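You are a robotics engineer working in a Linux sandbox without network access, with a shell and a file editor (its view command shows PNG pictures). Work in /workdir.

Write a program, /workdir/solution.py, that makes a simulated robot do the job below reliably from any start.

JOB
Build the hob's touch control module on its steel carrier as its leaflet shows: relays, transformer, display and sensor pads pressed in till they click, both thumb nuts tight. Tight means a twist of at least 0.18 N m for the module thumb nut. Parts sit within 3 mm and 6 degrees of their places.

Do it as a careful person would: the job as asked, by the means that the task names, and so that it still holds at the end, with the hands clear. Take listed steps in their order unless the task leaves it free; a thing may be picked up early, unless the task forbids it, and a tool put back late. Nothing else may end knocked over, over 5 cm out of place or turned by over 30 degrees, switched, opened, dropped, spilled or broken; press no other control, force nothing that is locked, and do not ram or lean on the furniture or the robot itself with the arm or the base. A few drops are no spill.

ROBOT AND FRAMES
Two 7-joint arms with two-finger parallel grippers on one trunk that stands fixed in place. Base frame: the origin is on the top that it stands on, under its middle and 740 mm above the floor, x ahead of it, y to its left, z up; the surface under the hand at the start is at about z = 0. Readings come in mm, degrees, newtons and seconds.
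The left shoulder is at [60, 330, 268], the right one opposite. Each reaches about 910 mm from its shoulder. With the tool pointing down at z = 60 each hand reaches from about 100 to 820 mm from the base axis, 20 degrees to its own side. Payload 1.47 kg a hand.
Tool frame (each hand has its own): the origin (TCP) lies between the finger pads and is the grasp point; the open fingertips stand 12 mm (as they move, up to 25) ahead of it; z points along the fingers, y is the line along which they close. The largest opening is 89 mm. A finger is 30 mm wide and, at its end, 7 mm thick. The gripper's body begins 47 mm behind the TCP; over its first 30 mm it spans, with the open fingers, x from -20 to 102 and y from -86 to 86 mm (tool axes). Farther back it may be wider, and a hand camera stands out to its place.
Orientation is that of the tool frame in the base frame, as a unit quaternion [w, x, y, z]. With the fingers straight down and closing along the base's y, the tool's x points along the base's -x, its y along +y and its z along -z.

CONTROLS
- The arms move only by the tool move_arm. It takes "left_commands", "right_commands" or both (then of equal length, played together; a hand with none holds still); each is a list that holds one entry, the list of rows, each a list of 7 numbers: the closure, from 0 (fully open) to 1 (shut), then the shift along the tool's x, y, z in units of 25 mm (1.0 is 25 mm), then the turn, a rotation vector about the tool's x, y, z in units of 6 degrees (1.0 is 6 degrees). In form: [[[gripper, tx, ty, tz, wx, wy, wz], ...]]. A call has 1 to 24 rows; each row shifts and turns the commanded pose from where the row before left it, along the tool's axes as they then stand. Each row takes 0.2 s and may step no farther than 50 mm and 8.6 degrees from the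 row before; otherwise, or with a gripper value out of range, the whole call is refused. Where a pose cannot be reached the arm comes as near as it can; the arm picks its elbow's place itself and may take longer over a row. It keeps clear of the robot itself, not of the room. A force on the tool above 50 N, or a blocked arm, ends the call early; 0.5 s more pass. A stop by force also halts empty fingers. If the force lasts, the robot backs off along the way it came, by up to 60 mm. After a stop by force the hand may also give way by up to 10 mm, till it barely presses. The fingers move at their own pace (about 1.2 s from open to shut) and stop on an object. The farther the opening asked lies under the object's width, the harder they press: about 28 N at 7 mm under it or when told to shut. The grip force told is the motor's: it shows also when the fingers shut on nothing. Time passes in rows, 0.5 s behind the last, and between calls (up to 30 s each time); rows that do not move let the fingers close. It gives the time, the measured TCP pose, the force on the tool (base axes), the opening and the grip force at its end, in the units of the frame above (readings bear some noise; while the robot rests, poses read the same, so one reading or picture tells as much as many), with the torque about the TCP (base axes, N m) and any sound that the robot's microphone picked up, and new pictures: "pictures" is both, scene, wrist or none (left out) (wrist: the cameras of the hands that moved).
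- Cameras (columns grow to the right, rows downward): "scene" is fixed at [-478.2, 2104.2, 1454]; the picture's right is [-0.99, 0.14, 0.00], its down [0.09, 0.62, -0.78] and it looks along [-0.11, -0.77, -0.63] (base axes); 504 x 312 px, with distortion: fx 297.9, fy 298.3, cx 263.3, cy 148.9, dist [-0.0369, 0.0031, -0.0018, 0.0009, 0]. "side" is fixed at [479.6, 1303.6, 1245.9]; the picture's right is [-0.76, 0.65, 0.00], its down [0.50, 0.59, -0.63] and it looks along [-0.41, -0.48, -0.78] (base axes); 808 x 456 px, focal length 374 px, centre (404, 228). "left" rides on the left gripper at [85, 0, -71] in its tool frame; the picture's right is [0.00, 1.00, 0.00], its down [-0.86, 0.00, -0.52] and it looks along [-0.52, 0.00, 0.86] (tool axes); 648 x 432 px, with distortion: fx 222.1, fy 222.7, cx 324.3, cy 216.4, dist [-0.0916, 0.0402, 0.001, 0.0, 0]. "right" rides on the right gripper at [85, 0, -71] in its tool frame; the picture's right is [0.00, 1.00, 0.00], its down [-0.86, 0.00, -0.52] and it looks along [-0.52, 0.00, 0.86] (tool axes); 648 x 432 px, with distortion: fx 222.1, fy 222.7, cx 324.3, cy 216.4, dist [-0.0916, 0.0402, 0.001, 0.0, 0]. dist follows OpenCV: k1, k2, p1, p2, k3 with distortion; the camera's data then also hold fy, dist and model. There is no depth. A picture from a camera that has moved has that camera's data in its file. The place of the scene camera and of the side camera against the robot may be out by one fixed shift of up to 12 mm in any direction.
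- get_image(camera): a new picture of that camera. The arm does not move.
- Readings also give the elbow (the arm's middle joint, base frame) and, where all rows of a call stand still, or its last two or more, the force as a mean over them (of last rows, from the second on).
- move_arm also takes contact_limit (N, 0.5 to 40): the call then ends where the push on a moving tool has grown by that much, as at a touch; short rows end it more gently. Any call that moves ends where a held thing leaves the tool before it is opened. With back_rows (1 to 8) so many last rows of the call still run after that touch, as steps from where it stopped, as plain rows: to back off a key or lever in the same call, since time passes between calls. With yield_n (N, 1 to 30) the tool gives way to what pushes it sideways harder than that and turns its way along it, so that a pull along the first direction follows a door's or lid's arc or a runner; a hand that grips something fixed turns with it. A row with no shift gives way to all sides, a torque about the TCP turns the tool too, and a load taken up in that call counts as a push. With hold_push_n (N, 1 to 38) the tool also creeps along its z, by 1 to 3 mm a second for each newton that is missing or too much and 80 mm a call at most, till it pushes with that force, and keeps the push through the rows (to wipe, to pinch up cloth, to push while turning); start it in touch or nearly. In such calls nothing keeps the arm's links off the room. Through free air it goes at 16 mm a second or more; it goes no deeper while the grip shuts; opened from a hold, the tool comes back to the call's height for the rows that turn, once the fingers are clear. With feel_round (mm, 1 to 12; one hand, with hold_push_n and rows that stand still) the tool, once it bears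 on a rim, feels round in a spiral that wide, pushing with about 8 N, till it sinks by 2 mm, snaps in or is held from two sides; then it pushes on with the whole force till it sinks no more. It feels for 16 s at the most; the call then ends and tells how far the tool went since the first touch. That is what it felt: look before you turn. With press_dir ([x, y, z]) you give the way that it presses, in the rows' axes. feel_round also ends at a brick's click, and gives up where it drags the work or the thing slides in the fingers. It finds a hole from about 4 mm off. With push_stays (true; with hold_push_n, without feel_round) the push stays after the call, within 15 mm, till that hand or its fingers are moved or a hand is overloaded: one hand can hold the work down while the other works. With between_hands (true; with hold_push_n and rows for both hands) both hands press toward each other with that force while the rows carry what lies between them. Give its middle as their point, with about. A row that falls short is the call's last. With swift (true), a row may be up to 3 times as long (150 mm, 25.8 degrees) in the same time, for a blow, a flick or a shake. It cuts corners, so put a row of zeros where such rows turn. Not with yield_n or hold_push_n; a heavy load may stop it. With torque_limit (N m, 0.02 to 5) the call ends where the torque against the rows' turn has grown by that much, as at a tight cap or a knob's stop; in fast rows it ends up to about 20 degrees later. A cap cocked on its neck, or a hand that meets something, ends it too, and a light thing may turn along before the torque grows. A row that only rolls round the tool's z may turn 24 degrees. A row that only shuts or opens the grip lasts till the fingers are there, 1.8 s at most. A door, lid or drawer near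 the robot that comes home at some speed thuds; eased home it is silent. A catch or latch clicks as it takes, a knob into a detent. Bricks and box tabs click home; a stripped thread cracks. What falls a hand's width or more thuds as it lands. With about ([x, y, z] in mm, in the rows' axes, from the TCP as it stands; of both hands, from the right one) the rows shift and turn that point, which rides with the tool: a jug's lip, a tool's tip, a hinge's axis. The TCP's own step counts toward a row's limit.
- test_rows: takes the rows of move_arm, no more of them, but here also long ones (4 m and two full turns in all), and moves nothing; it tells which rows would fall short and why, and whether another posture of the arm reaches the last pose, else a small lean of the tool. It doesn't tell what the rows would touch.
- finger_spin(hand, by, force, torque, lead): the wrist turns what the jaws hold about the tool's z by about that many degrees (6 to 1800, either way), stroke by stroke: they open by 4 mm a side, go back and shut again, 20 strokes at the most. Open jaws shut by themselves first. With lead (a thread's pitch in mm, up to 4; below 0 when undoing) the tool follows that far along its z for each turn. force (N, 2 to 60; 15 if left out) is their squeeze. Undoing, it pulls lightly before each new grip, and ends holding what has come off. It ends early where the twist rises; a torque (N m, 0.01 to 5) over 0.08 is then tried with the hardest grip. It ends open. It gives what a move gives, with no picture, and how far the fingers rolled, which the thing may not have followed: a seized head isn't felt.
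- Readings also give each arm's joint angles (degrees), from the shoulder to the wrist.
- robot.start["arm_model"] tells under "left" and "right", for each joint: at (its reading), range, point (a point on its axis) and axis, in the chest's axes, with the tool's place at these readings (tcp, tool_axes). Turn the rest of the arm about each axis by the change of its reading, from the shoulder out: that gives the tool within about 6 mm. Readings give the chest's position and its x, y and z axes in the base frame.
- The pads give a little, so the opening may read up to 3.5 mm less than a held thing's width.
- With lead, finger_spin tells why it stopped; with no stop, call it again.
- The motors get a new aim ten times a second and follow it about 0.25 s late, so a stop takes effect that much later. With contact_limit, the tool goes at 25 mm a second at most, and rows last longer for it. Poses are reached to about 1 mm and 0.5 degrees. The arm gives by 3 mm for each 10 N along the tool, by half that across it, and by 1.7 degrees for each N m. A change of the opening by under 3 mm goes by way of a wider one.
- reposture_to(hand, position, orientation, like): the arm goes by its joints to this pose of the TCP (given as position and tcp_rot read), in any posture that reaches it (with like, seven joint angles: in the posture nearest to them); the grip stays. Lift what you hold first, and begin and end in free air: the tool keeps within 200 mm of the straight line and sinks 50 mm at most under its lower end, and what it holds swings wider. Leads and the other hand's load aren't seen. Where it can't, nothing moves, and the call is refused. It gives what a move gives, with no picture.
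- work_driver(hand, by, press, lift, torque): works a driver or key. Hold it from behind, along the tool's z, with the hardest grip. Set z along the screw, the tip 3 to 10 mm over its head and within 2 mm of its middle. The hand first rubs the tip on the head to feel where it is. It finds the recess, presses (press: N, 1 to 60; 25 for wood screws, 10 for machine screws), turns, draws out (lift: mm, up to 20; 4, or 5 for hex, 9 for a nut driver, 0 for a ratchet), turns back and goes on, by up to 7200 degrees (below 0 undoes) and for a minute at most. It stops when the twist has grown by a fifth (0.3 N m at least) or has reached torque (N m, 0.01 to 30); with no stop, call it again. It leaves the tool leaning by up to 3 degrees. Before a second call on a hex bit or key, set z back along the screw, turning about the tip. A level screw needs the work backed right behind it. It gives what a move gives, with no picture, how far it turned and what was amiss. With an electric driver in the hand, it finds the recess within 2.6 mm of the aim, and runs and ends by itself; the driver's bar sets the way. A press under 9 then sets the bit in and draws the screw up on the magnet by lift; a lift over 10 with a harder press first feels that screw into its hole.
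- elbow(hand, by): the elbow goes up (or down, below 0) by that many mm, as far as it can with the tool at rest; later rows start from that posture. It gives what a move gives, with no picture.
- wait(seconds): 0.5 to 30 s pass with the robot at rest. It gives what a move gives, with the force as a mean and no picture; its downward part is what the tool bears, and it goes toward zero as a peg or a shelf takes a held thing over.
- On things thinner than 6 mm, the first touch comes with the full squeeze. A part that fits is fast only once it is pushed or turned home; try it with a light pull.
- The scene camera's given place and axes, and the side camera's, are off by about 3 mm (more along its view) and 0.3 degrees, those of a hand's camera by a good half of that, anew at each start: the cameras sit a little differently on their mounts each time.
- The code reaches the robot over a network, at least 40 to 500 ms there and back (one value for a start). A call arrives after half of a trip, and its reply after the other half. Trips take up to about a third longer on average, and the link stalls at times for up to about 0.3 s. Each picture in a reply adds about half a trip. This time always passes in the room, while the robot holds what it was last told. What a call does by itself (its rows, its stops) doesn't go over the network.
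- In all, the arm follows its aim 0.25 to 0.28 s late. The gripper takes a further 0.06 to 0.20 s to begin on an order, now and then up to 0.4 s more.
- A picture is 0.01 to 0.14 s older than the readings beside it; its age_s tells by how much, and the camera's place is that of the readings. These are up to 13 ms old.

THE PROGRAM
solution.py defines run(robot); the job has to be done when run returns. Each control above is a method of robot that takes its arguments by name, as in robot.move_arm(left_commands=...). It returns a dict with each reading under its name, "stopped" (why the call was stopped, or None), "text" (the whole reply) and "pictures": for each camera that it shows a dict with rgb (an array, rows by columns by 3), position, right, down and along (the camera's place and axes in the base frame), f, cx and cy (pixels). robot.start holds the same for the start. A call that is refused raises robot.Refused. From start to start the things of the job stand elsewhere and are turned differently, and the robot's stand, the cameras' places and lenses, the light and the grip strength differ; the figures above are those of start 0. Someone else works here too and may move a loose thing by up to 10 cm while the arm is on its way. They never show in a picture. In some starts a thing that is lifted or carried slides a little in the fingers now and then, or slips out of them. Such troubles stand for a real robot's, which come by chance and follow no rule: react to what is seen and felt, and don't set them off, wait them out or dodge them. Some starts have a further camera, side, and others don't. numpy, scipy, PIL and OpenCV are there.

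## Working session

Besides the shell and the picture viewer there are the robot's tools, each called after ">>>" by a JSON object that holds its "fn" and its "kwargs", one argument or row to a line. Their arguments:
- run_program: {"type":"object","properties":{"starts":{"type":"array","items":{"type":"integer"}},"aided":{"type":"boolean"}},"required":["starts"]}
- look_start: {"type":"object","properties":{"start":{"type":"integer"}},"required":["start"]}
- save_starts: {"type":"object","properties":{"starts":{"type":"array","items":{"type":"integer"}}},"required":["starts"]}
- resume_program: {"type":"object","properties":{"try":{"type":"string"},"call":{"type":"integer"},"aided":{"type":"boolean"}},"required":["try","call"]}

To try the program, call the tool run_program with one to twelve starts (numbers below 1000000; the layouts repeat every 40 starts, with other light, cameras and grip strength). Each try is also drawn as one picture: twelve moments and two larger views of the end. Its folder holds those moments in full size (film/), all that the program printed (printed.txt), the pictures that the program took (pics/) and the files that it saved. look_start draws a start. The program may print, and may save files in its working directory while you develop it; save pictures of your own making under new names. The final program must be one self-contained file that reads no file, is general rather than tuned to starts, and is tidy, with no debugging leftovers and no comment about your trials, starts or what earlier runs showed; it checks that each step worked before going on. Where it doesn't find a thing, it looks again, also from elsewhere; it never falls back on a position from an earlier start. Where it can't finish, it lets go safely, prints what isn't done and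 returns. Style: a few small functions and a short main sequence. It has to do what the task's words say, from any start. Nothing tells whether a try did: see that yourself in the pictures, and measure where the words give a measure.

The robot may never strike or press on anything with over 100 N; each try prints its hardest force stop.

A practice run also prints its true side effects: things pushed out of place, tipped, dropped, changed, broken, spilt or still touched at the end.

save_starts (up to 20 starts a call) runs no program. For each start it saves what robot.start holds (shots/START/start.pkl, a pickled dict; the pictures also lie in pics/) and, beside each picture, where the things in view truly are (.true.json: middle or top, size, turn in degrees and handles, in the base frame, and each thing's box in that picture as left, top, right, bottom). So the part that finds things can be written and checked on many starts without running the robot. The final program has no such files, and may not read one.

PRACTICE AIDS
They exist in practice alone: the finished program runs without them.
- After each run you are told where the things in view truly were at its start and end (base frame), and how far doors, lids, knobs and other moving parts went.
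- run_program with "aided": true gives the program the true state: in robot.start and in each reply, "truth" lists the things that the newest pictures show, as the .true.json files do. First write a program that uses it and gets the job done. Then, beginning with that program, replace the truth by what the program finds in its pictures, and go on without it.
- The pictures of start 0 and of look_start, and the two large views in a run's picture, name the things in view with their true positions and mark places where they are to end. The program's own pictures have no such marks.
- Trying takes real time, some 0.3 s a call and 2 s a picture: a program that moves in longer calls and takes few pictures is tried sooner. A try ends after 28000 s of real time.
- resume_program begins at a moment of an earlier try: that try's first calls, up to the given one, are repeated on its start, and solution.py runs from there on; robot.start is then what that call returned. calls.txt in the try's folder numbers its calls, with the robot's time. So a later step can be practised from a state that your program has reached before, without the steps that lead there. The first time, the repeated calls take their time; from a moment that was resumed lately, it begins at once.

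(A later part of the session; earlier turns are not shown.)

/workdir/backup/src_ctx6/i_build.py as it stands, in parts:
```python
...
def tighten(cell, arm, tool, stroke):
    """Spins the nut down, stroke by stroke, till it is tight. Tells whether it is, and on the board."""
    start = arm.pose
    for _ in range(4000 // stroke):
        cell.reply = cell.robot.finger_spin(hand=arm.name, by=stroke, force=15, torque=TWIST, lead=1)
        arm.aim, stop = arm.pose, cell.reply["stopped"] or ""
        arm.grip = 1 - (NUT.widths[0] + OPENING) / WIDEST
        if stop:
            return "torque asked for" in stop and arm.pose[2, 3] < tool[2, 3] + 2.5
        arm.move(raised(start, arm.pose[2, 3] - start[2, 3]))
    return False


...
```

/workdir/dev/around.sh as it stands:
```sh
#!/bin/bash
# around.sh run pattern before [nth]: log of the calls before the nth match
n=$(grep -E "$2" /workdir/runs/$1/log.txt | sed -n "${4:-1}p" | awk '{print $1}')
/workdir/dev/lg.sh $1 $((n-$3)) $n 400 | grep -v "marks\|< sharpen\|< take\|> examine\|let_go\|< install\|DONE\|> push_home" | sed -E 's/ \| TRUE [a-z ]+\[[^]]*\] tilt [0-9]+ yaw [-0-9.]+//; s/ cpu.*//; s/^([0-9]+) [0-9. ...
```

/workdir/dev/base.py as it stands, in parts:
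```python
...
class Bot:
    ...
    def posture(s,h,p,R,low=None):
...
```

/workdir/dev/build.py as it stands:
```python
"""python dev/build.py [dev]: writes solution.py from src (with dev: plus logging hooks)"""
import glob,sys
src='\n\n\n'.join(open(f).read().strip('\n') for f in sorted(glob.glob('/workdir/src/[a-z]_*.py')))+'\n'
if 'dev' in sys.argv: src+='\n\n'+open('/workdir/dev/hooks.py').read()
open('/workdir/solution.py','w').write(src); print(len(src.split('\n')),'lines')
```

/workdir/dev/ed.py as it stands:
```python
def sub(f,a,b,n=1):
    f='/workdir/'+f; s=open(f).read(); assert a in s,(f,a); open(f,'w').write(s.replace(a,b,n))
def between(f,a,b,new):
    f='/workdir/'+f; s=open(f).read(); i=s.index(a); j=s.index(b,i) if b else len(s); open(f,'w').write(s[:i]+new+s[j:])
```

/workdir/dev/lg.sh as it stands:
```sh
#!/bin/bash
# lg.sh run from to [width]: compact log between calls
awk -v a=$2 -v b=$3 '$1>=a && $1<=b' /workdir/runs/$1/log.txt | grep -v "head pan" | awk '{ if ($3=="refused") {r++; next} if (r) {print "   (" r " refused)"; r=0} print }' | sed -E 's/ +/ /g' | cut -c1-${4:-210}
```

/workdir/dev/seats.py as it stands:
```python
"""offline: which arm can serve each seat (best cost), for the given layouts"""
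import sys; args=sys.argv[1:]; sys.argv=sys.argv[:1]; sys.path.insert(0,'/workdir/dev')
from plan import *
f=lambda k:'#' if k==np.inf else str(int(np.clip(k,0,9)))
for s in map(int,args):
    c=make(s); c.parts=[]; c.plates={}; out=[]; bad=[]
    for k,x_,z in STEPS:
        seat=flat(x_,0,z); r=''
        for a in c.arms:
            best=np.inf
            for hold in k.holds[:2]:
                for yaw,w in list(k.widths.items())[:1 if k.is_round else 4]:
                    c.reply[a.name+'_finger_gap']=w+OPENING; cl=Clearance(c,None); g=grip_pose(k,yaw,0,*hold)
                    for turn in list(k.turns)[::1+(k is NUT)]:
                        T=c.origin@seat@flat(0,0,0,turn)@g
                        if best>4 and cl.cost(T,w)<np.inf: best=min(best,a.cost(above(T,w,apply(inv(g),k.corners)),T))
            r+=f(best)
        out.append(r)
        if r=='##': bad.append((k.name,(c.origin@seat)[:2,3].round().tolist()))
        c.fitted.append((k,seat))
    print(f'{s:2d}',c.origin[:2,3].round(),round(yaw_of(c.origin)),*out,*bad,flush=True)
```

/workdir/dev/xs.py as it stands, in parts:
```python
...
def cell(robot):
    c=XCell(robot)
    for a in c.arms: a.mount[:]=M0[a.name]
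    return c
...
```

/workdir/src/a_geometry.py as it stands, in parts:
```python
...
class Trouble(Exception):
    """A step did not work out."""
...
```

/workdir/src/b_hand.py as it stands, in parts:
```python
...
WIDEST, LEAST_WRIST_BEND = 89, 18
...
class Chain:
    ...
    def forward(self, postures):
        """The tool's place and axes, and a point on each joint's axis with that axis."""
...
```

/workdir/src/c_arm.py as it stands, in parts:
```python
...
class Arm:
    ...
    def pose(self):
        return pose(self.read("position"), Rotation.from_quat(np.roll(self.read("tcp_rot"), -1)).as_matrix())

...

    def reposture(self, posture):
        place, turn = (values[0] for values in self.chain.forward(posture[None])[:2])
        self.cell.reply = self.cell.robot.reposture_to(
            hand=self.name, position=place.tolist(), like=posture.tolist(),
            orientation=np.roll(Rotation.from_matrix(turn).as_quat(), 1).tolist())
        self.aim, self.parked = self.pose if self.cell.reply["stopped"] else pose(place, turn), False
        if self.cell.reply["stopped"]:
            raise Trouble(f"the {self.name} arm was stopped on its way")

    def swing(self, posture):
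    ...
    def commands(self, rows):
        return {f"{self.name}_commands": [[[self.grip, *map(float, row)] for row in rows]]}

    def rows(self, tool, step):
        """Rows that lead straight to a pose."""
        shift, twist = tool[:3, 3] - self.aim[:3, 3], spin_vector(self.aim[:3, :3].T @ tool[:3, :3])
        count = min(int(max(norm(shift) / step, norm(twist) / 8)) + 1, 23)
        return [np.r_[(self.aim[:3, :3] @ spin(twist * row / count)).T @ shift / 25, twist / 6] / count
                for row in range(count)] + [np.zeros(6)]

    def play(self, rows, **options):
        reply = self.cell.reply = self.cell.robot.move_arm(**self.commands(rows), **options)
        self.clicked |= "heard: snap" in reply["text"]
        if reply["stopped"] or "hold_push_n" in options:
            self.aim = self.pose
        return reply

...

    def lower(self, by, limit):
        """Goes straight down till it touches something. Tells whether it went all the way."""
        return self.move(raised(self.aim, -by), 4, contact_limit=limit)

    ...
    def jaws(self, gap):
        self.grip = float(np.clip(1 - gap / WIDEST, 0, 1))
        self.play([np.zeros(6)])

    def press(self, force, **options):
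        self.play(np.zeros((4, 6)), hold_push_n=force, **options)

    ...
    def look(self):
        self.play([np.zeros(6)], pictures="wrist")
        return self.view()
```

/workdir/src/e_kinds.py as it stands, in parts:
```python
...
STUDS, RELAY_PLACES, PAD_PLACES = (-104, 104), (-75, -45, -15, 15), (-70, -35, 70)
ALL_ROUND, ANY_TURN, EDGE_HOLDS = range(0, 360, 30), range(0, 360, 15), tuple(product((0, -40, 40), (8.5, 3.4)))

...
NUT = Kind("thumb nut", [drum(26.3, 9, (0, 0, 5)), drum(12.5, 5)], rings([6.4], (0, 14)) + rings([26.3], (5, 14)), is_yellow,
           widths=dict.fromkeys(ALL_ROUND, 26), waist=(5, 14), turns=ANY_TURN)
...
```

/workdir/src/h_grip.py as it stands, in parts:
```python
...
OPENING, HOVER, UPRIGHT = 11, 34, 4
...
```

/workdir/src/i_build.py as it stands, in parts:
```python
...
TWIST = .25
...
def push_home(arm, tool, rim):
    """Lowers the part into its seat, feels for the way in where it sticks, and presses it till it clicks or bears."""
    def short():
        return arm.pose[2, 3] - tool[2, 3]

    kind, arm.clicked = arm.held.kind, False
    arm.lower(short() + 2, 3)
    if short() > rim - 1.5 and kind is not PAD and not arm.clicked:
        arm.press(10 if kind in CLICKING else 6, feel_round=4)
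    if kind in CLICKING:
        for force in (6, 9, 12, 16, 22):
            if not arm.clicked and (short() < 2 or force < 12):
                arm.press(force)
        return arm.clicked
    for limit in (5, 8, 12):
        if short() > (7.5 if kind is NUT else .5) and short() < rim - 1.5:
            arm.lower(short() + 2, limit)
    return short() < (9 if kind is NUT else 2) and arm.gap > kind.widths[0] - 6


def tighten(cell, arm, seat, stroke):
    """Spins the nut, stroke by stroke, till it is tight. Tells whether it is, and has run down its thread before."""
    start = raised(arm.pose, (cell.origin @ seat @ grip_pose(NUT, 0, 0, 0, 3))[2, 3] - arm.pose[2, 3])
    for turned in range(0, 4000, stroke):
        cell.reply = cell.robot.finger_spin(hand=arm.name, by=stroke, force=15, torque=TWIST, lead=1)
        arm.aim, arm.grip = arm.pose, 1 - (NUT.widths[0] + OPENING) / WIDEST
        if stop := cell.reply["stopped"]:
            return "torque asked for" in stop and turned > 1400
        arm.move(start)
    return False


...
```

```bash
cd /workdir; echo "--- 10 power board"; dev/around.sh 039_start10 "power board did not go in" 14 1 200; echo "--- 10 relay";  dev/around.sh 039_start10 "! install the relay did not go in" 14 1 200; echo "--- 1 no room"; dev/around.sh 039_start1 "! install there is no room" 14 1 200
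```

```text
--- 10 power board
 99 183.6 held power board [213.7 151.4 108.2] tilt 0 yaw -141.5 off 0.5 gap 55.6
 99 183.6 slid [ 0. 0. -0.1] shares [0.81, 0.79, 0.42]
 101 186.3 held power board [213.9 150.7 84.5] tilt 0 yaw -141.5 off 0.4 gap 55.6
 101 186.3 slid [0. 0. 0.] shares [0.81, 0.8, 0.47]
 105 190.3 < line_up ([ 214.7 152.2 35.9 179.5 -141.9], 50.00, 0)
 106 191.5 . move_arm left {'contact_limit': 3} [215.2, 153.3, 86.0] F [-0.4, 0.7, 0.1] T [0.02, 0.02, 0.02] gap 55.6 ["stopped in row 3 (left hand): the force on the tool changed by as much as was as
 107 198.2 . move_arm left {'hold_push_n': 6, 'feel_round': 4} [215.0, 153.0, 38.3] F [-0.4, -0.7, 0.4] T [0.0, 0.03, 0.03] gap 55.6 ['the left tool went since the first touch: [-0.4, 0.4, -47.3]', 's
 108 199.2 . move_arm left {'contact_limit': 5} [214.9, 153.0, 38.3] F [-0.3, 0.3, -0.1] T [-0.01, 0.05, 0.04] gap 55.6 ["stopped in row 3 (left hand): the force on the tool changed by as much as was 
 109 200.4 . move_arm left {'contact_limit': 8} [214.9, 153.0, 38.3] F [-0.6, 0.4, 0.9] T [-0.04, 0.05, 0.04] gap 55.6 ["stopped in row 3 (left hand): the force on the tool changed by as much as was a
 110 201.6 . move_arm left {'contact_limit': 12} [215.0, 153.0, 38.3] F [-0.2, -0.1, 1.0] T [-0.01, 0.01, 0.04] gap 55.6 ["stopped in row 3 (left hand): the force on the tool changed by as much as was
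 110 201.6 < push_home False
 110 201.6 ! install the power board did not go in
--- 10 relay
 423 726.1 held relay [200.2 139.1 73.2] tilt 0 yaw -141.6 off 0.3 gap 22.0
 423 726.1 slid [ 0. -0. -0.4] shares [0.73, 0.33, 0.33]
 423 726.1 fit align views [423] [ 214.1 149.8 24. 0. -141.5] moved [0.44, 0.08, 0.0] 0.1 share 0.89
 425 728.8 held relay [200.2 139.1 49.8] tilt 0 yaw -141.6 off 0.2 gap 22.0
 425 728.8 slid [-0. 0. 0.] shares [0.79, 0.79, 0.41]
 425 728.8 fit align views [423, 425] [ 213.9 149.7 24. 0. -141.5] moved [-0.13, -0.05, 0.0] -0.0 share 0.85
 429 732.9 < line_up ([ 202.2 140.5 58. 179.7 -141.6], 4.00, 0)
 430 734.0 . move_arm left {'contact_limit': 3} [202.9, 140.2, 62.4] F [0.4, 0.1, 1.0] T [0.01, 0.02, -0.05] gap 22.0 ["stopped in row 3 (left hand): the force on the tool changed by as much as was as
 431 742.0 . move_arm left {'hold_push_n': 10, 'feel_round': 4} [204.9, 141.4, 61.9] F [-2.6, -1.2, 1.1] T [-0.04, 0.04, -0.01] gap 22.0 ['the left tool went since the first touch: [1.4, 2.0, 0.1]', '
 432 743.4 . move_arm left {'hold_push_n': 6} [205.4, 140.6, 61.7] F [-3.3, 0.3, 7.9] T [-0.07, 0.01, 0.01] gap 22.0 []
 433 744.8 . move_arm left {'hold_push_n': 9} [205.8, 140.2, 61.7] F [-2.1, 1.1, 6.9] T [-0.03, 0.07, 0.0] gap 22.0 []
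 433 744.8 < push_home False
 433 744.8 ! install the relay did not go in
--- 1 no room
 178 408.3 fit take views [178] [ 164.7 -214.8 0.2 0. -146. ] moved [0.05, -0.13, 0.0] -0.0 share 0.82
 185 419.3 fit take views [185] [ 164.8 -215.6 0.1 0.1 -147.6] moved [-0.34, -0.21, 0.0] -1.7 share 0.55
 189 429.3 > set_down left [ 290. -153. 38.2 180. 150. ]
 190 433.3 . move_arm left {'contact_limit': 8} [289.6, -153.1, 68.1] F [0.3, -0.4, 0.0] T [-0.05, -0.01, 0.02] gap 0.0 ['stopped in row 4 (left hand): the held thing left the tool
 190 433.3 ! set_down there is no room for the relay
 190 433.3 ! stand_in_the_open there is no room for the relay
 190 433.3 ! install there is no room for the relay
```

```bash
cd /workdir; dev/lg.sh 039_start10 82 112 330 | grep -v "fit align" | sed -E 's/ cpu.*//' | head -24; dev/lg.sh 039_start10 431 431 500
```

```text
 83 164.0 fit find_board views [77, 80, 83] [286.7 437.9 24. 0. -83.3] moved [0.22, -0.08, 0.0] 0.1 share 0.82
 83 164.0 < find_board power board [286.7 437.9 27.5] tilt 0 yaw -83.3 | TRUE brown power board [287.0, 438.0, 28.0] tilt 0 yaw -83.0 off 0.3
 83 164.0 > take left power board [286.7 437.9 27.5] tilt 0 yaw -83.3 | TRUE brown power board [287.0, 438.0, 28.0] tilt 0 yaw -83.0 off 0.3 [ 0. -0. 14.5 180. -0. ] 56
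 88 170.3 fit take views [88] [286.9 438.1 24. 0. -83.3] moved [0.17, 0.17, 0.0] -0.0 share 0.87
 93 177.0 fit take views [93] [286.5 438. 24.3 0.1 -83.5] moved [0.18, -0.06, 0.0] -0.1 share 0.83
 95 179.6 < take True
 95 179.6 < take_for_seat left
 99 183.6 held power board [213.7 151.4 108.2] tilt 0 yaw -141.5 | TRUE brown power board [214.0, 151.0, 108.0] tilt 0 yaw -142.0 off 0.5 gap 55.6
 99 183.6 slid [ 0. 0. -0.1] shares [0.81, 0.79, 0.42]
 101 186.3 held power board [213.9 150.7 84.5] tilt 0 yaw -141.5 | TRUE brown power board [214.0, 151.0, 84.0] tilt 0 yaw -142.0 off 0.4 gap 55.6
 101 186.3 slid [0. 0. 0.] shares [0.81, 0.8, 0.47]
 105 190.3 < line_up ([ 214.7 152.2 35.9 179.5 -141.9], 50.00, 0)
 105 190.3 > push_home left [ 214.7 152.2 35.9 179.5 -141.9] 50.00
 106 191.5 . move_arm left {'contact_limit': 3} [215.2, 153.3, 86.0] F [-0.4, 0.7, 0.1] T [0.02, 0.02, 0.02] gap 55.6 ["stopped in row 3 (left hand): the force on the tool changed by as much as was asked; the commanded pose now lies on the row's line"]
 107 198.2 . move_arm left {'hold_push_n': 6, 'feel_round': 4} [215.0, 153.0, 38.3] F [-0.4, -0.7, 0.4] T [0.0, 0.03, 0.03] gap 55.6 ['the left tool went since the first touch: [-0.4, 0.4, -47.3]', 'stopped in row 4 (left hand): it sank and bears again, or is held from two sides; the commanded pose is now the measured one']
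 108 199.2 . move_arm left {'contact_limit': 5} [214.9, 153.0, 38.3] F [-0.3, 0.3, -0.1] T [-0.01, 0.05, 0.04] gap 55.6 ["stopped in row 3 (left hand): the force on the tool changed by as much as was asked; the commanded pose now lies on the row's line"]
 109 200.4 . move_arm left {'contact_limit': 8} [214.9, 153.0, 38.3] F [-0.6, 0.4, 0.9] T [-0.04, 0.05, 0.04] gap 55.6 ["stopped in row 3 (left hand): the force on the tool changed by as much as was asked; the commanded pose now lies on the row's line"]
 110 201.6 . move_arm left {'contact_limit': 12} [215.0, 153.0, 38.3] F [-0.2, -0.1, 1.0] T [-0.01, 0.01, 0.04] gap 55.6 ["stopped in row 3 (left hand): the force on the tool changed by as much as was asked; the commanded pose now lies on the row's line"]
 110 201.6 < push_home False
 110 201.6 ! install the power board did not go in
 431 742.0 . move_arm left {'hold_push_n': 10, 'feel_round': 4} [204.9, 141.4, 61.9] F [-2.6, -1.2, 1.1] T [-0.04, 0.04, -0.01] gap 22.0 ['the left tool went since the first touch: [1.4, 2.0, 0.1]', 'stopped in row 4 (left hand): it sank and bears again, or is held from two sides; the commanded pose is now the measured one']
```

```bash
cd /workdir/dev; python - <<'E'
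from ed import *
sub('src/e_kinds.py','(8.5, 3.4)','(7.5, 3.4)')
sub('src/i_build.py','(9 if kind is NUT else 2)','(9 if kind is NUT else 4)')
sub('src/c_arm.py','''    def reposture(self, posture):
        place, turn = (values[0] for values in self.chain.forward(posture[None])[:2])
        self.cell.reply = self.cell.robot.reposture_to(
            hand=self.name, position=place.tolist(), like=posture.tolist(),
            orientation=np.roll(Rotation.from_matrix(turn).as_quat(), 1).tolist())
        self.aim, self.parked = self.pose if self.cell.reply["stopped"] else pose(place, turn), False
        if self.cell.reply["stopped"]:
            raise Trouble(f"the {self.name} arm was stopped on its way")
''','''    def heed(self, reply, aim):
        """Takes in the reply to a call that was to end at that pose. Tells whether it got there without a stop."""
        self.cell.reply, stop = reply, reply["stopped"]
        self.aim, self.parked = self.pose if stop or aim is None else aim, False
        self.clicked |= "heard: snap" in reply["text"]
        if stop and "left the tool" in stop:
            self.held = None
            raise Trouble(f"a part has slipped out of the {self.name} hand")
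        return not stop

    def reposture(self, posture):
        place, turn = (values[0] for values in self.chain.forward(posture[None])[:2])
        quaternion = np.roll(Rotation.from_matrix(turn).as_quat(), 1)
        if not self.heed(self.cell.robot.reposture_to(hand=self.name, position=place.tolist(), orientation=quaternion.tolist(),
                                                      like=posture.tolist()), pose(place, turn)):
            raise Trouble(f"the {self.name} arm was stopped on its way")
''')
between('src/c_arm.py','    def play(self, rows, **options):','    def lower(self, by, limit):','''    def play(self, rows, aim, **options):
        return self.heed(self.cell.robot.move_arm(**self.commands(rows), **options), aim)

    def move(self, tool, step=30, **options):
        """Goes straight to a pose. Tells whether it got there without a stop."""
        return self.play(self.rows(tool, step), tool, **options)

''')
sub('src/c_arm.py','''        self.play([np.zeros(6)])
''','''        self.play([np.zeros(6)], self.aim)
''')
sub('src/c_arm.py','self.play(np.zeros((4, 6)), hold_push_n','self.play(np.zeros((4, 6)), None, hold_push_n')
sub('src/c_arm.py','self.play([np.zeros(6)], pictures="wrist")','self.play([np.zeros(6)], self.aim, pictures="wrist")')
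sub('src/i_build.py','''        cell.reply = cell.robot.finger_spin(hand=arm.name, by=stroke, force=15, torque=TWIST, lead=1)
        arm.aim, arm.grip = arm.pose, 1 - (NUT.widths[0] + OPENING) / WIDEST
        if stop := cell.reply["stopped"]:
            return "torque asked for" in stop and turned > 1400
''','''        arm.grip = 1 - (NUT.widths[0] + OPENING) / WIDEST
        if not arm.heed(cell.robot.finger_spin(hand=arm.name, by=stroke, force=15, torque=TWIST, lead=1), None):
            return "torque asked for" in cell.reply["stopped"] and turned > 1400
''')
E
grep -n "parked" ../src/*.py
```

```text
../src/c_arm.py:25:        self.held, self.source, self.clicked, self.parked, self.setbacks = None, None, False, False, 0
../src/c_arm.py:128:        self.aim, self.parked = self.pose if stop or aim is None else aim, False
../src/c_arm.py:156:        if not (self.parked and (rest == self.rest).all() or self.swing(rest)):
../src/c_arm.py:158:        self.parked, self.rest = True, rest
../src/g_cell.py:81:            return cost + crowding + 1.5 * arm.parked
../src/h_grip.py:51:            cost += seating[key] + arm.cost(backed(part.pose @ grip, 80), part.pose @ grip) + arm.parked + 3 * arm.setbacks
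../src/i_build.py:112:        if not arm.held and not arm.parked:
```

```bash
cd /workdir; echo '{}' > dev/cfg.json; python dev/build.py dev; python -m pyflakes solution.py 2>/dev/null | head
```

```text
1632 lines
```

>>> {"fn": "run_program", "kwargs": {
  "starts": [1,4,7,9,10,11,29,31,32,37,5,6],
  "aided": true
}}

```text
start 1: the program ran to its end; ended at 2945 s after 1098 calls; force stops 0; side effects: none; picture: runs/043_start1/film.png
truly, at the start (base frame, mm): module carrier middle [245.0, 217.0, 37.0], turned 10.0 degrees; brown power board middle [298.0, 441.0, 28.0], turned -89.0 degrees; green touch board middle [408.0, 442.0, 29.0], turned -89.0 degrees; white spacer middle [367.0, 43.0, 15.0], turned 16.0 degrees; white spacer middle [282.0, -292.0, 7.0], turned -180.0 degrees; blue relay middle [382.0, 105.0, 10.0], turned 91.0 degrees; blue relay middle [165.0, -215.0, 10.0], turned -146.0 degrees; blue relay middle [427.0, -162.0, 19.0], turned -107.0 degrees; blue relay middle [202.0, 67.0, 10.0], turned -131.0 degrees; small transformer middle [486.0, 200.0, 12.0], turned 144.0 degrees; digit display middle [307.0, 49.0, 7.0], turned 16.0 degrees; sensor pad middle [499.0, -184.0, 8.0], turned -161.0 degrees; sensor pad middle [380.0, -182.0, 17.0], turned -18.0 degrees; sensor pad middle [473.0, 119.0, 8.0], turned -122.0 degrees; module thumb nut middle [361.0, -49.0, 16.0], turned -47.0 degrees; module thumb nut middle [421.0, 36.0, 7.0], turned -114.0 degrees
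truly, at the end (base frame, mm): module carrier middle [245.0, 216.0, 37.0], turned 10.0 degrees; brown power board middle [246.0, 216.0, 27.0], turned 10.0 degrees; green touch board middle [245.0, 216.0, 62.0], turned 10.0 degrees; white spacer middle [143.0, 198.0, 42.0], turned 90.0 degrees; white spacer middle [348.0, 234.0, 42.0], turned -89.0 degrees; blue relay middle [260.0, 218.0, 37.0], turned 9.0 degrees; blue relay middle [201.0, 208.0, 37.0], turned 10.0 degrees; blue relay middle [231.0, 213.0, 37.0], turned 10.0 degrees; blue relay middle [172.0, 203.0, 37.0], turned 10.0 degrees; small transformer middle [305.0, 226.0, 39.0], turned -170.0 degrees; digit display middle [263.0, 219.0, 67.0], turned 9.0 degrees; sensor pad middle [314.0, 228.0, 68.0], turned -146.0 degrees; sensor pad middle [176.0, 204.0, 68.0], turned 103.0 degrees; sensor pad middle [211.0, 210.0, 68.0], turned -121.0 degrees; module thumb nut middle [347.0, 234.0, 67.0], turned -6.0 degrees; module thumb nut middle [142.0, 198.0, 67.0], turned -109.0 degrees
Trying again: a part has slipped out of the right hand.
Trying again: a part has slipped out of the right hand.

start 4: the program ran to its end; ended at 2151 s after 1043 calls; force stops 0; side effects: none; picture: runs/043_start4/film.png
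truly, at the start (base frame, mm): module carrier middle [179.0, -165.0, 37.0], turned -90.0 degrees; brown power board middle [206.0, 171.0, 28.0], turned -104.0 degrees; green touch board middle [312.0, 145.0, 29.0], turned -104.0 degrees; white spacer middle [292.0, -234.0, 15.0], turned -147.0 degrees; white spacer middle [11.0, -415.0, 15.0], turned -111.0 degrees; blue relay middle [297.0, -555.0, 19.0], turned 140.0 degrees; blue relay middle [40.0, -534.0, 10.0], turned -73.0 degrees; blue relay middle [99.0, -532.0, 8.0], turned -175.0 degrees; blue relay middle [146.0, -476.0, 19.0], turned -78.0 degrees; small transformer middle [351.0, -294.0, 12.0], turned -178.0 degrees; digit display middle [311.0, -634.0, 7.0], turned 116.0 degrees; sensor pad middle [41.0, -629.0, 8.0], turned -49.0 degrees; sensor pad middle [377.0, -242.0, 8.0], turned 56.0 degrees; sensor pad middle [100.0, -657.0, 8.0], turned 80.0 degrees; module thumb nut middle [354.0, -195.0, 7.0], turned -100.0 degrees; leaflet middle [525.0, -140.0, 133.0], turned -90.0 degrees
truly, at the end (base frame, mm): module carrier middle [179.0, -167.0, 37.0], turned -91.0 degrees; brown power board middle [178.0, -166.0, 28.0], turned -90.0 degrees; green touch board middle [383.0, 100.0, 17.0], turned -104.0 degrees; white spacer middle [179.0, -270.0, 42.0], turned -37.0 degrees; white spacer middle [179.0, -62.0, 42.0], turned 69.0 degrees; blue relay middle [178.0, -181.0, 37.0], turned -90.0 degrees; blue relay middle [179.0, -91.0, 37.0], turned -90.0 degrees; blue relay middle [179.0, -121.0, 37.0], turned 88.0 degrees; blue relay middle [179.0, -151.0, 37.0], turned -90.0 degrees; small transformer middle [178.0, -226.0, 39.0], turned -90.0 degrees; digit display middle [311.0, -634.0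, 7.0], turned 116.0 degrees; sensor pad middle [377.0, -242.0, 8.0], turned 56.0 degrees; module thumb nut middle [354.0, -195.0, 7.0], turned -100.0 degrees
Trying again: a part has slipped out of the left hand.
Trying again: there is no way to grip the touch board.
Trying again: there is no way to grip the touch board.
Trying again: there is no way to grip the touch board.
Trying again: there is no way to grip the touch board.
Trying again: there is no way to grip the touch board.
Giving up: the touch board could not be fitted. Not fitted: touch board, thumb nut, thumb nut, display, sensor pad, sensor pad, sensor pad

start 7: the program ran to its end; ended at 955 s after 369 calls; force stops 0; side effects: none; picture: runs/043_start7/film.png
truly, at the start (base frame, mm): module carrier middle [175.0, 130.0, 37.0], turned -91.0 degrees; brown power board middle [208.0, 433.0, 28.0], turned -80.0 degrees; green touch board middle [316.0, 453.0, 29.0], turned -80.0 degrees; white spacer middle [211.0, -246.0, 24.0], turned -26.0 degrees; white spacer middle [300.0, -83.0, 24.0], turned -142.0 degrees; blue relay middle [186.0, -77.0, 19.0], turned -105.0 degrees; blue relay middle [381.0, -160.0, 10.0], turned 99.0 degrees; blue relay middle [340.0, 35.0, 10.0], turned 179.0 degrees; blue relay middle [273.0, 96.0, 10.0], turned 161.0 degrees; small transformer middle [248.0, -359.0, 12.0], turned 35.0 degrees; digit display middle [338.0, -227.0, 16.0], turned 30.0 degrees; sensor pad middle [251.0, 161.0, 8.0], turned -165.0 degrees; sensor pad middle [47.0, 131.0, 8.0], turned 7.0 degrees; sensor pad middle [381.0, 29.0, 8.0], turned -162.0 degrees; module thumb nut middle [255.0, -196.0, 16.0], turned 68.0 degrees; module thumb nut middle [394.0,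 -97.0, 7.0], turned -176.0 degrees
truly, at the end (base frame, mm): module carrier middle [175.0, 130.0, 37.0], turned -91.0 degrees; brown power board middle [208.0, 433.0, 28.0], turned -80.0 degrees; green touch board middle [316.0, 453.0, 29.0], turned -80.0 degrees; white spacer middle [211.0, -246.0, 24.0], turned -26.0 degrees; white spacer middle [300.0, -83.0, 24.0], turned -142.0 degrees; blue relay middle [186.0, -77.0, 19.0], turned -105.0 degrees; blue relay middle [381.0, -160.0, 10.0], turned 99.0 degrees; blue relay middle [340.0, 35.0, 10.0], turned 179.0 degrees; blue relay middle [273.0, 96.0, 10.0], turned 161.0 degrees; small transformer middle [248.0, -359.0, 12.0], turned 35.0 degrees; digit display middle [338.0, -227.0, 16.0], turned 30.0 degrees; sensor pad middle [251.0, 161.0, 8.0], turned -165.0 degrees; sensor pad middle [47.0, 131.0, 8.0], turned 7.0 degrees; sensor pad middle [381.0, 29.0, 8.0], turned -162.0 degrees; module thumb nut middle [255.0, -196.0, 16.0], turned 68.0 degrees; module thumb nut middle [394.0, -97.0, 7.0], turned -176.0 degrees
Trying again: there is no way to grip the power board.
Trying again: there is no way to grip the power board.
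Trying again: there is no way to grip the power board.
Trying again: there is no way to grip the power board.
Trying again: there is no way to grip the power board.
Trying again: there is no way to grip the power board.
Giving up: the power board could not be fitted. Not fitted: power board, relay, relay, relay, relay, transformer, spacer, spacer, touch board, thumb nut, thumb nut, display, sensor pad, sensor pad, sensor pad

start 9: the program ran to its end; ended at 1031 s after 404 calls; force stops 0; side effects: none; picture: runs/043_start9/film.png
truly, at the start (base frame, mm): module carrier middle [155.0, 200.0, 37.0], turned -180.0 degrees; brown power board middle [287.0, 441.0, 28.0], turned -81.0 degrees; green touch board middle [396.0, 459.0, 29.0], turned -81.0 degrees; white spacer middle [336.0, 124.0, 15.0], turned -91.0 degrees; white spacer middle [272.0, -95.0, 24.0], turned -97.0 degrees; blue relay middle [367.0, 179.0, 10.0], turned -108.0 degrees; blue relay middle [251.0, 92.0, 10.0], turned 14.0 degrees; blue relay middle [307.0, -123.0, 19.0], turned -37.0 degrees; blue relay middle [196.0, -190.0, 10.0], turned 1.0 degrees; small transformer middle [271.0, -184.0, 21.0], turned 173.0 degrees; digit display middle [431.0, 84.0, 7.0], turned 11.0 degrees; sensor pad middle [335.0, 57.0, 8.0], turned -169.0 degrees; sensor pad middle [335.0, -253.0, 17.0], turned -90.0 degrees; module thumb nut middle [244.0, 31.0, 7.0], turned 34.0 degrees; module thumb nut middle [261.0, -241.0, 16.0], turned -107.0 degrees; kit board with a blue mat middle [334.0, -160.0, 11.0], turned -90.0 degrees
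truly, at the end (base frame, mm): module carrier middle [155.0, 200.0, 37.0], turned -180.0 degrees; brown power board middle [493.0, 263.0, 9.0], turned -95.0 degrees; green touch board middle [396.0, 459.0, 29.0], turned -81.0 degrees; white spacer middle [336.0, 124.0, 15.0], turned -91.0 degrees; white spacer middle [272.0, -95.0, 24.0], turned -97.0 degrees; blue relay middle [367.0, 179.0, 10.0], turned -108.0 degrees; blue relay middle [251.0, 92.0, 10.0], turned 14.0 degrees; blue relay middle [307.0, -123.0, 19.0], turned -37.0 degrees; blue relay middle [196.0, -190.0, 10.0], turned 1.0 degrees; small transformer middle [271.0, -184.0, 21.0], turned 173.0 degrees; digit display middle [431.0, 84.0, 7.0], turned 11.0 degrees; sensor pad middle [335.0, 57.0, 8.0], turned -169.0 degrees; sensor pad middle [60.0, -71.0, 8.0], turned -162.0 degrees; sensor pad middle [335.0, -253.0, 17.0], turned -90.0 degrees; module thumb nut middle [244.0, 31.0, 7.0], turned 34.0 degrees; module thumb nut middle [261.0, -241.0, 16.0], turned -107.0 degrees
Trying again: a part has slipped out of the left hand.
Trying again: there is no way to grip the power board.
Trying again: there is no way to grip the power board.
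Trying again: there is no way to grip the power board.
Trying again: there is no way to grip the power board.
Trying again: there is no way to grip the power board.
Giving up: the power board could not be fitted. Not fitted: power board, relay, relay, relay, relay, transformer, spacer, spacer, touch board, thumb nut, thumb nut, display, sensor pad, sensor pad, sensor pad

start 10: the program ran to its end; ended at 1911 s after 1012 calls; force stops 0; side effects: none; picture: runs/043_start10/film.png
truly, at the start (base frame, mm): module carrier middle [214.0, 151.0, 37.0], turned -142.0 degrees; brown power board middle [287.0, 438.0, 28.0], turned -83.0 degrees; green touch board middle [396.0, 451.0, 29.0], turned -83.0 degrees; white spacer middle [240.0, -157.0, 24.0], turned -18.0 degrees; white spacer middle [190.0, -4.0, 15.0], turned 38.0 degrees; blue relay middle [181.0, -346.0, 10.0], turned -10.0 degrees; blue relay middle [476.0, -244.0, 10.0], turned -152.0 degrees; blue relay middle [423.0, -248.0, 19.0], turned 115.0 degrees; blue relay middle [230.0, -359.0, 10.0], turned 120.0 degrees; small transformer middle [470.0, 166.0, 12.0], turned -124.0 degrees; digit display middle [223.0, -47.0, 16.0], turned -10.0 degrees; sensor pad middle [421.0, 90.0, 8.0], turned 35.0 degrees; sensor pad middle [431.0, -185.0, 17.0], turned -8.0 degrees; sensor pad middle [381.0, -250.0, 17.0], turned -148.0 degrees; module thumb nut middle [488.0, -52.0, 7.0], turned -103.0 degrees; module thumb nut middle [130.0, -148.0, 7.0], turned 83.0 degrees
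truly, at the end (base frame, mm): module carrier middle [213.0, 152.0, 37.0], turned -141.0 degrees; brown power board middle [214.0, 152.0, 28.0], turned -141.0 degrees; green touch board middle [398.0, 450.0, 29.0], turned -83.0 degrees; white spacer middle [295.0, 218.0, 42.0], turned 109.0 degrees; blue relay middle [225.0, 161.0, 37.0], turned -141.0 degrees; blue relay middle [272.0, 199.0, 37.0], turned -141.0 degrees; blue relay middle [249.0, 180.0, 37.0], turned -142.0 degrees; blue relay middle [202.0, 142.0, 37.0], turned -142.0 degrees; small transformer middle [167.0, 114.0, 39.0], turned -141.0 degrees; digit display middle [223.0, -47.0, 16.0], turned -10.0 degrees; sensor pad middle [421.0, 90.0, 8.0], turned 35.0 degrees; module thumb nut middle [488.0, -52.0, 7.0], turned -103.0 degrees; module thumb nut middle [130.0, -148.0, 7.0], turned 83.0 degrees
Trying again: the touch board did not go in.
Trying again: the touch board did not go in.
Trying again: the touch board did not go in.
Trying again: the touch board did not go in.
Trying again: the touch board did not go in.
Trying again: the touch board did not go in.
Giving up: the touch board could not be fitted. Not fitted: touch board, thumb nut, thumb nut, display, sensor pad, sensor pad, sensor pad

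start 11: the program ran to its end; ended at 677 s after 277 calls; force stops 0; side effects: none; picture: runs/043_start11/film.png
truly, at the start (base frame, mm): module carrier middle [97.0, 152.0, 37.0], turned 18.0 degrees; brown power board middle [229.0, 430.0, 28.0], turned -100.0 degrees; green touch board middle [338.0, 412.0, 29.0], turned -100.0 degrees; white spacer middle [193.0, -161.0, 24.0], turned 2.0 degrees; white spacer middle [250.0, -367.0, 15.0], turned 138.0 degrees; blue relay middle [199.0, -391.0, 10.0], turned 69.0 degrees; blue relay middle [202.0, -38.0, 10.0], turned -130.0 degrees; small transformer middle [410.0, 94.0, 12.0], turned -119.0 degrees; digit display middle [331.0, -115.0, 16.0], turned -96.0 degrees; sensor pad middle [277.0, -250.0, 17.0], turned -137.0 degrees; sensor pad middle [332.0, -3.0, 8.0], turned -154.0 degrees; sensor pad middle [257.0, -180.0, 17.0], turned -119.0 degrees; module thumb nut middle [250.0, -65.0, 7.0], turned 49.0 degrees; leaflet middle [575.0, -317.0, 133.0], turned -90.0 degrees; leaflet middle [575.0, 110.0, 133.0], turned -90.0 degrees; kit board with a blue mat middle [284.0, -210.0, 11.0], turned -90.0 degrees
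truly, at the end (base frame, mm): module carrier middle [97.0, 152.0, 37.0], turned 18.0 degrees; brown power board middle [96.0, 152.0, 28.0], turned 18.0 degrees; green touch board middle [338.0, 412.0, 29.0], turned -100.0 degrees; white spacer middle [193.0, -161.0, 24.0], turned 2.0 degrees; white spacer middle [250.0, -367.0, 15.0], turned 138.0 degrees; blue relay middle [82.0, -42.0, 10.0], turned 31.0 degrees; blue relay middle [199.0, -391.0, 10.0], turned 69.0 degrees; blue relay middle [202.0, -38.0, 10.0], turned -130.0 degrees; blue relay middle [39.0, -231.0, 10.0], turned -137.0 degrees; small transformer middle [410.0, 94.0, 12.0], turned -119.0 degrees; digit display middle [331.0, -115.0, 16.0], turned -96.0 degrees; sensor pad middle [277.0, -250.0, 17.0], turned -137.0 degrees; sensor pad middle [332.0, -3.0, 8.0], turned -154.0 degrees; sensor pad middle [257.0, -180.0, 17.0], turned -119.0 degrees; module thumb nut middle [92.0, -140.0, 7.0], turned -141.0 degrees; module thumb nut middle [250.0, -65.0, 7.0], turned 49.0 degrees
Trying again: the left arm found no way to its rest.
Trying again: no free place for the relay is in reach.
Trying again: the right arm found no way to its rest.
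Trying again: the right arm found no way to its rest.
Trying again: the right arm found no way to its rest.
Trying again: the right arm found no way to its rest.
Giving up: the relay could not be fitted. Not fitted: relay, relay, relay, relay, transformer, spacer, spacer, touch board, thumb nut, thumb nut, display, sensor pad, sensor pad, sensor pad

start 29: the program ran to its end; ended at 3477 s after 1606 calls; force stops 0; side effects: none; picture: runs/043_start29/film.png
truly, at the start (base frame, mm): module carrier middle [153.0, 201.0, 37.0], turned 6.0 degrees; brown power board middle [306.0, 492.0, 28.0], turned -101.0 degrees; green touch board middle [414.0, 471.0, 29.0], turned -101.0 degrees; white spacer middle [255.0, 52.0, 15.0], turned 121.0 degrees; white spacer middle [422.0, -237.0, 24.0], turned 32.0 degrees; blue relay middle [491.0, -66.0, 10.0], turned -51.0 degrees; blue relay middle [473.0, -265.0, 8.0], turned -159.0 degrees; blue relay middle [414.0, 34.0, 10.0], turned 48.0 degrees; blue relay middle [336.0, 151.0, 10.0], turned -133.0 degrees; small transformer middle [286.0, -371.0, 12.0], turned 115.0 degrees; digit display middle [370.0, -125.0, 16.0], turned -173.0 degrees; sensor pad middle [497.0, 156.0, 8.0], turned 73.0 degrees; sensor pad middle [402.0, -193.0, 17.0], turned 45.0 degrees; sensor pad middle [184.0, 28.0, 8.0], turned 55.0 degrees; kit board with a blue mat middle [334.0, -160.0, 11.0], turned -90.0 degrees; leaflet middle [625.0, -267.0, 133.0], turned -90.0 degrees
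truly, at the end (base frame, mm): module carrier middle [153.0, 201.0, 37.0], turned 6.0 degrees; brown power board middle [154.0, 202.0, 28.0], turned 6.0 degrees; green touch board middle [414.0, 471.0, 29.0], turned -101.0 degrees; white spacer middle [255.0, 52.0, 15.0], turned 121.0 degrees; white spacer middle [422.0, -237.0, 24.0], turned 32.0 degrees; blue relay middle [450.0, 127.0, 10.0], turned -75.0 degrees; blue relay middle [414.0, 34.0, 10.0], turned 48.0 degrees; blue relay middle [336.0, 151.0, 10.0], turned -133.0 degrees; small transformer middle [286.0, -371.0, 12.0], turned 115.0 degrees; digit display middle [370.0, -125.0, 16.0], turned -173.0 degrees; sensor pad middle [402.0, -193.0, 17.0], turned 45.0 degrees; sensor pad middle [184.0, 28.0, 8.0], turned 55.0 degrees; module thumb nut middle [124.0, 79.0, 7.0], turned -14.0 degrees; module thumb nut middle [107.0, -99.0, 7.0], turned 15.0 degrees
Trying again: a part has slipped out of the left hand.
Trying again: a part has slipped out of the right hand.
Trying again: the relay will not stand upright.
Trying again: the relay will not stand upright.
Trying again: the relay will not stand upright.
Trying again: the relay will not stand upright.
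Giving up: the relay could not be fitted. Not fitted: relay, relay, relay, relay, transformer, spacer, spacer, touch board, thumb nut, thumb nut, display, sensor pad, sensor pad, sensor pad

start 31: the program ran to its end; ended at 2371 s after 1017 calls; force stops 0; side effects: none; picture: runs/043_start31/film.png
truly, at the start (base frame, mm): module carrier middle [138.0, 105.0, 37.0], turned -93.0 degrees; brown power board middle [330.0, 458.0, 28.0], turned -90.0 degrees; green touch board middle [440.0, 459.0, 29.0], turned -90.0 degrees; white spacer middle [278.0, 105.0, 15.0], turned -57.0 degrees; white spacer middle [425.0, 233.0, 15.0], turned -140.0 degrees; blue relay middle [402.0, 25.0, 10.0], turned 125.0 degrees; blue relay middle [115.0, -116.0, 10.0], turned -91.0 degrees; blue relay middle [463.0, 73.0, 10.0], turned -134.0 degrees; blue relay middle [409.0, -213.0, 19.0], turned 131.0 degrees; small transformer middle [365.0, 239.0, 12.0], turned -32.0 degrees; digit display middle [276.0, -134.0, 16.0], turned -70.0 degrees; sensor pad middle [483.0, -154.0, 8.0], turned 140.0 degrees; sensor pad middle [153.0, -88.0, 8.0], turned 102.0 degrees; sensor pad middle [318.0, -167.0, 17.0], turned 167.0 degrees; module thumb nut middle [170.0, -349.0, 7.0], turned -148.0 degrees; module thumb nut middle [484.0, -235.0, 7.0], turned -127.0 degrees
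truly, at the end (base frame, mm): module carrier middle [138.0, 108.0, 37.0], turned -92.0 degrees; brown power board middle [138.0, 107.0, 27.0], turned -92.0 degrees; green touch board middle [138.0, 109.0, 62.0], turned -93.0 degrees; white spacer middle [135.0, 3.0, 42.0], turned -12.0 degrees; white spacer middle [143.0, 212.0, 42.0], turned -37.0 degrees; blue relay middle [140.0, 182.0, 37.0], turned -92.0 degrees; blue relay middle [139.0, 152.0, 37.0], turned -91.0 degrees; blue relay middle [138.0, 122.0, 37.0], turned -92.0 degrees; small transformer middle [136.0, 47.0, 39.0], turned -92.0 degrees; digit display middle [137.0, 91.0, 67.0], turned 86.0 degrees; sensor pad middle [135.0, 39.0, 68.0], turned -159.0 degrees; sensor pad middle [140.0, 144.0, 68.0], turned -75.0 degrees; sensor pad middle [141.0, 179.0, 68.0], turned -41.0 degrees; module thumb nut middle [142.0, 212.0, 67.0], turned 145.0 degrees; module thumb nut middle [134.0, 4.0, 67.0], turned -140.0 degrees
Trying again: the seat of the touch board is out of reach.

start 32: the program ran to its end; ended at 2569 s after 1059 calls; force stops 0; side effects: none; picture: runs/043_start32/film.png
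truly, at the start (base frame, mm): module carrier middle [221.0, 30.0, 37.0], turned -1.0 degrees; brown power board middle [322.0, 400.0, 28.0], turned -84.0 degrees; green touch board middle [431.0, 412.0, 29.0], turned -84.0 degrees; white spacer middle [504.0, -163.0, 15.0], turned -83.0 degrees; white spacer middle [278.0, -355.0, 7.0], turned -4.0 degrees; blue relay middle [210.0, -382.0, 10.0], turned 160.0 degrees; blue relay middle [407.0, -41.0, 10.0], turned -100.0 degrees; blue relay middle [416.0, -222.0, 19.0], turned 163.0 degrees; blue relay middle [472.0, -332.0, 8.0], turned -19.0 degrees; small transformer middle [211.0, 189.0, 12.0], turned -77.0 degrees; digit display middle [488.0, 133.0, 7.0], turned 140.0 degrees; sensor pad middle [432.0, 114.0, 8.0], turned -118.0 degrees; sensor pad middle [318.0, 179.0, 8.0], turned 4.0 degrees; sensor pad middle [413.0, 5.0, 8.0], turned -81.0 degrees; module thumb nut middle [160.0, -243.0, 7.0], turned 34.0 degrees; module thumb nut middle [346.0, -75.0, 8.0], turned -53.0 degrees
truly, at the end (base frame, mm): module carrier middle [221.0, 30.0, 37.0], turned -1.0 degrees; brown power board middle [220.0, 30.0, 27.0], turned -2.0 degrees; green touch board middle [221.0, 30.0, 62.0], turned -2.0 degrees; small transformer middle [280.0, 28.0, 39.0], turned -1.0 degrees; sensor pad middle [291.0, 28.0, 68.0], turned -18.0 degrees; sensor pad middle [186.0, 31.0, 68.0], turned -12.0 degrees; module thumb nut middle [325.0, 27.0, 67.0], turned -80.0 degrees
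Trying again: the relay is no longer where it was.

start 37: the program ran to its end; ended at 2588 s after 1126 calls; force stops 0; side effects: none; picture: runs/043_start37/film.png
truly, at the start (base frame, mm): module carrier middle [194.0, 145.0, 37.0], turned -77.0 degrees; brown power board middle [226.0, 480.0, 28.0], turned -102.0 degrees; green touch board middle [334.0, 458.0, 29.0], turned -102.0 degrees; white spacer middle [178.0, -263.0, 24.0], turned 128.0 degrees; white spacer middle [298.0, -302.0, 7.0], turned -179.0 degrees; blue relay middle [337.0, 66.0, 10.0], turned -180.0 degrees; blue relay middle [234.0, -125.0, 19.0], turned 134.0 degrees; blue relay middle [396.0, 56.0, 10.0], turned 138.0 degrees; blue relay middle [328.0, -151.0, 19.0], turned 112.0 degrees; small transformer middle [390.0, 217.0, 12.0], turned -124.0 degrees; digit display middle [125.0, -26.0, 7.0], turned 169.0 degrees; sensor pad middle [378.0, 111.0, 8.0], turned -159.0 degrees; sensor pad middle [415.0, -64.0, 8.0], turned -92.0 degrees; sensor pad middle [326.0, 209.0, 8.0], turned 36.0 degrees; module thumb nut middle [388.0, -185.0, 16.0], turned -25.0 degrees; leaflet middle [575.0, 160.0, 133.0], turned -90.0 degrees
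truly, at the end (base frame, mm): module carrier middle [191.0, 143.0, 37.0], turned -78.0 degrees; brown power board middle [191.0, 142.0, 27.0], turned -78.0 degrees; green touch board middle [191.0, 143.0, 62.0], turned -79.0 degrees; white spacer middle [212.0, 41.0, 42.0], turned 137.0 degrees; small transformer middle [203.0, 83.0, 39.0], turned -78.0 degrees; sensor pad middle [177.0, 212.0, 68.0], turned 178.0 degrees; sensor pad middle [184.0, 178.0, 68.0], turned -34.0 degrees; module thumb nut middle [170.0, 244.0, 67.0], turned 47.0 degrees; module thumb nut middle [212.0, 41.0, 67.0], turned 51.0 degrees

start 5: the program ran to its end; ended at 2536 s after 1073 calls; force stops 0; side effects: none; picture: runs/043_start5/film.png
truly, at the start (base frame, mm): module carrier middle [260.0, 139.0, 37.0], turned -107.0 degrees; brown power board middle [311.0, 466.0, 28.0], turned -91.0 degrees; green touch board middle [421.0, 464.0, 29.0], turned -91.0 degrees; white spacer middle [258.0, -265.0, 24.0], turned -66.0 degrees; white spacer middle [376.0, 205.0, 15.0], turned -37.0 degrees; blue relay middle [480.0, -149.0, 10.0], turned 73.0 degrees; blue relay middle [246.0, -184.0, 19.0], turned 97.0 degrees; blue relay middle [397.0, -173.0, 19.0], turned -109.0 degrees; blue relay middle [470.0, -217.0, 10.0], turned -164.0 degrees; small transformer middle [98.0, -208.0, 12.0], turned -151.0 degrees; digit display middle [242.0, -325.0, 7.0], turned -3.0 degrees; sensor pad middle [246.0, -18.0, 8.0], turned 150.0 degrees; sensor pad middle [209.0, -75.0, 8.0], turned 9.0 degrees; sensor pad middle [304.0, -299.0, 8.0], turned 4.0 degrees; module thumb nut middle [354.0, -256.0, 16.0], turned -76.0 degrees; module thumb nut middle [206.0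, -373.0, 7.0], turned -140.0 degrees
truly, at the end (base frame, mm): module carrier middle [259.0, 139.0, 37.0], turned -107.0 degrees; brown power board middle [260.0, 138.0, 27.0], turned -107.0 degrees; green touch board middle [259.0, 138.0, 62.0], turned -107.0 degrees; digit display middle [253.0, 121.0, 67.0], turned 74.0 degrees; sensor pad middle [279.0, 205.0, 68.0], turned -162.0 degrees; sensor pad middle [238.0, 71.0, 68.0], turned 98.0 degrees; sensor pad middle [269.0, 172.0, 68.0], turned -124.0 degrees; module thumb nut middle [229.0, 39.0, 67.0], turned 16.0 degrees; module thumb nut middle [290.0, 238.0, 67.0], turned 88.0 degrees

start 6: the program ran to its end; ended at 1452 s after 608 calls; force stops 0; side effects: none; picture: runs/043_start6/film.png
truly, at the start (base frame, mm): module carrier middle [279.0, 135.0, 37.0], turned -90.0 degrees; brown power board middle [291.0, 508.0, 28.0], turned -110.0 degrees; green touch board middle [395.0, 470.0, 29.0], turned -110.0 degrees; white spacer middle [155.0, -57.0, 15.0], turned 138.0 degrees; white spacer middle [224.0, -350.0, 15.0], turned 90.0 degrees; blue relay middle [365.0, 98.0, 10.0], turned -18.0 degrees; blue relay middle [432.0, 119.0, 10.0], turned 125.0 degrees; small transformer middle [347.0, -182.0, 21.0], turned -60.0 degrees; digit display middle [166.0, 202.0, 7.0], turned 147.0 degrees; sensor pad middle [484.0, 175.0, 8.0], turned 80.0 degrees; sensor pad middle [384.0, 176.0, 8.0], turned 136.0 degrees; sensor pad middle [179.0, 57.0, 8.0], turned 59.0 degrees; module thumb nut middle [450.0, -310.0, 7.0], turned 149.0 degrees; module thumb nut middle [444.0, 20.0, 7.0], turned 137.0 degrees; kit board with a blue mat middle [334.0, -160.0, 11.0],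 turned -90.0 degrees; leaflet middle [625.0, 160.0, 133.0], turned -90.0 degrees
truly, at the end (base frame, mm): module carrier middle [279.0, 135.0, 37.0], turned -90.0 degrees; brown power board middle [279.0, 135.0, 28.0], turned -90.0 degrees; green touch board middle [395.0, 470.0, 29.0], turned -110.0 degrees; white spacer middle [155.0, -57.0, 15.0], turned 138.0 degrees; white spacer middle [224.0, -350.0, 15.0], turned 90.0 degrees; blue relay middle [363.0, -477.0, 8.0], turned -54.0 degrees; blue relay middle [279.0, 180.0, 37.0], turned -90.0 degrees; blue relay middle [279.0, 210.0, 37.0], turned -89.0 degrees; blue relay middle [279.0, 150.0, 37.0], turned -90.0 degrees; small transformer middle [347.0, -182.0, 21.0], turned -60.0 degrees; digit display middle [166.0, 202.0, 7.0], turned 147.0 degrees; sensor pad middle [384.0, 176.0, 8.0], turned 136.0 degrees; sensor pad middle [179.0, 57.0, 8.0], turned 59.0 degrees; module thumb nut middle [450.0, -310.0, 7.0], turned 149.0 degrees; module thumb nut middle [444.0, 20.0, 7.0], turned 137.0 degrees
Trying again: a part has slipped out of the left hand.
Giving up: no relay is to be found. Not fitted: relay, transformer, spacer, spacer, touch board, thumb nut, thumb nut, display, sensor pad, sensor pad, sensor pad
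```

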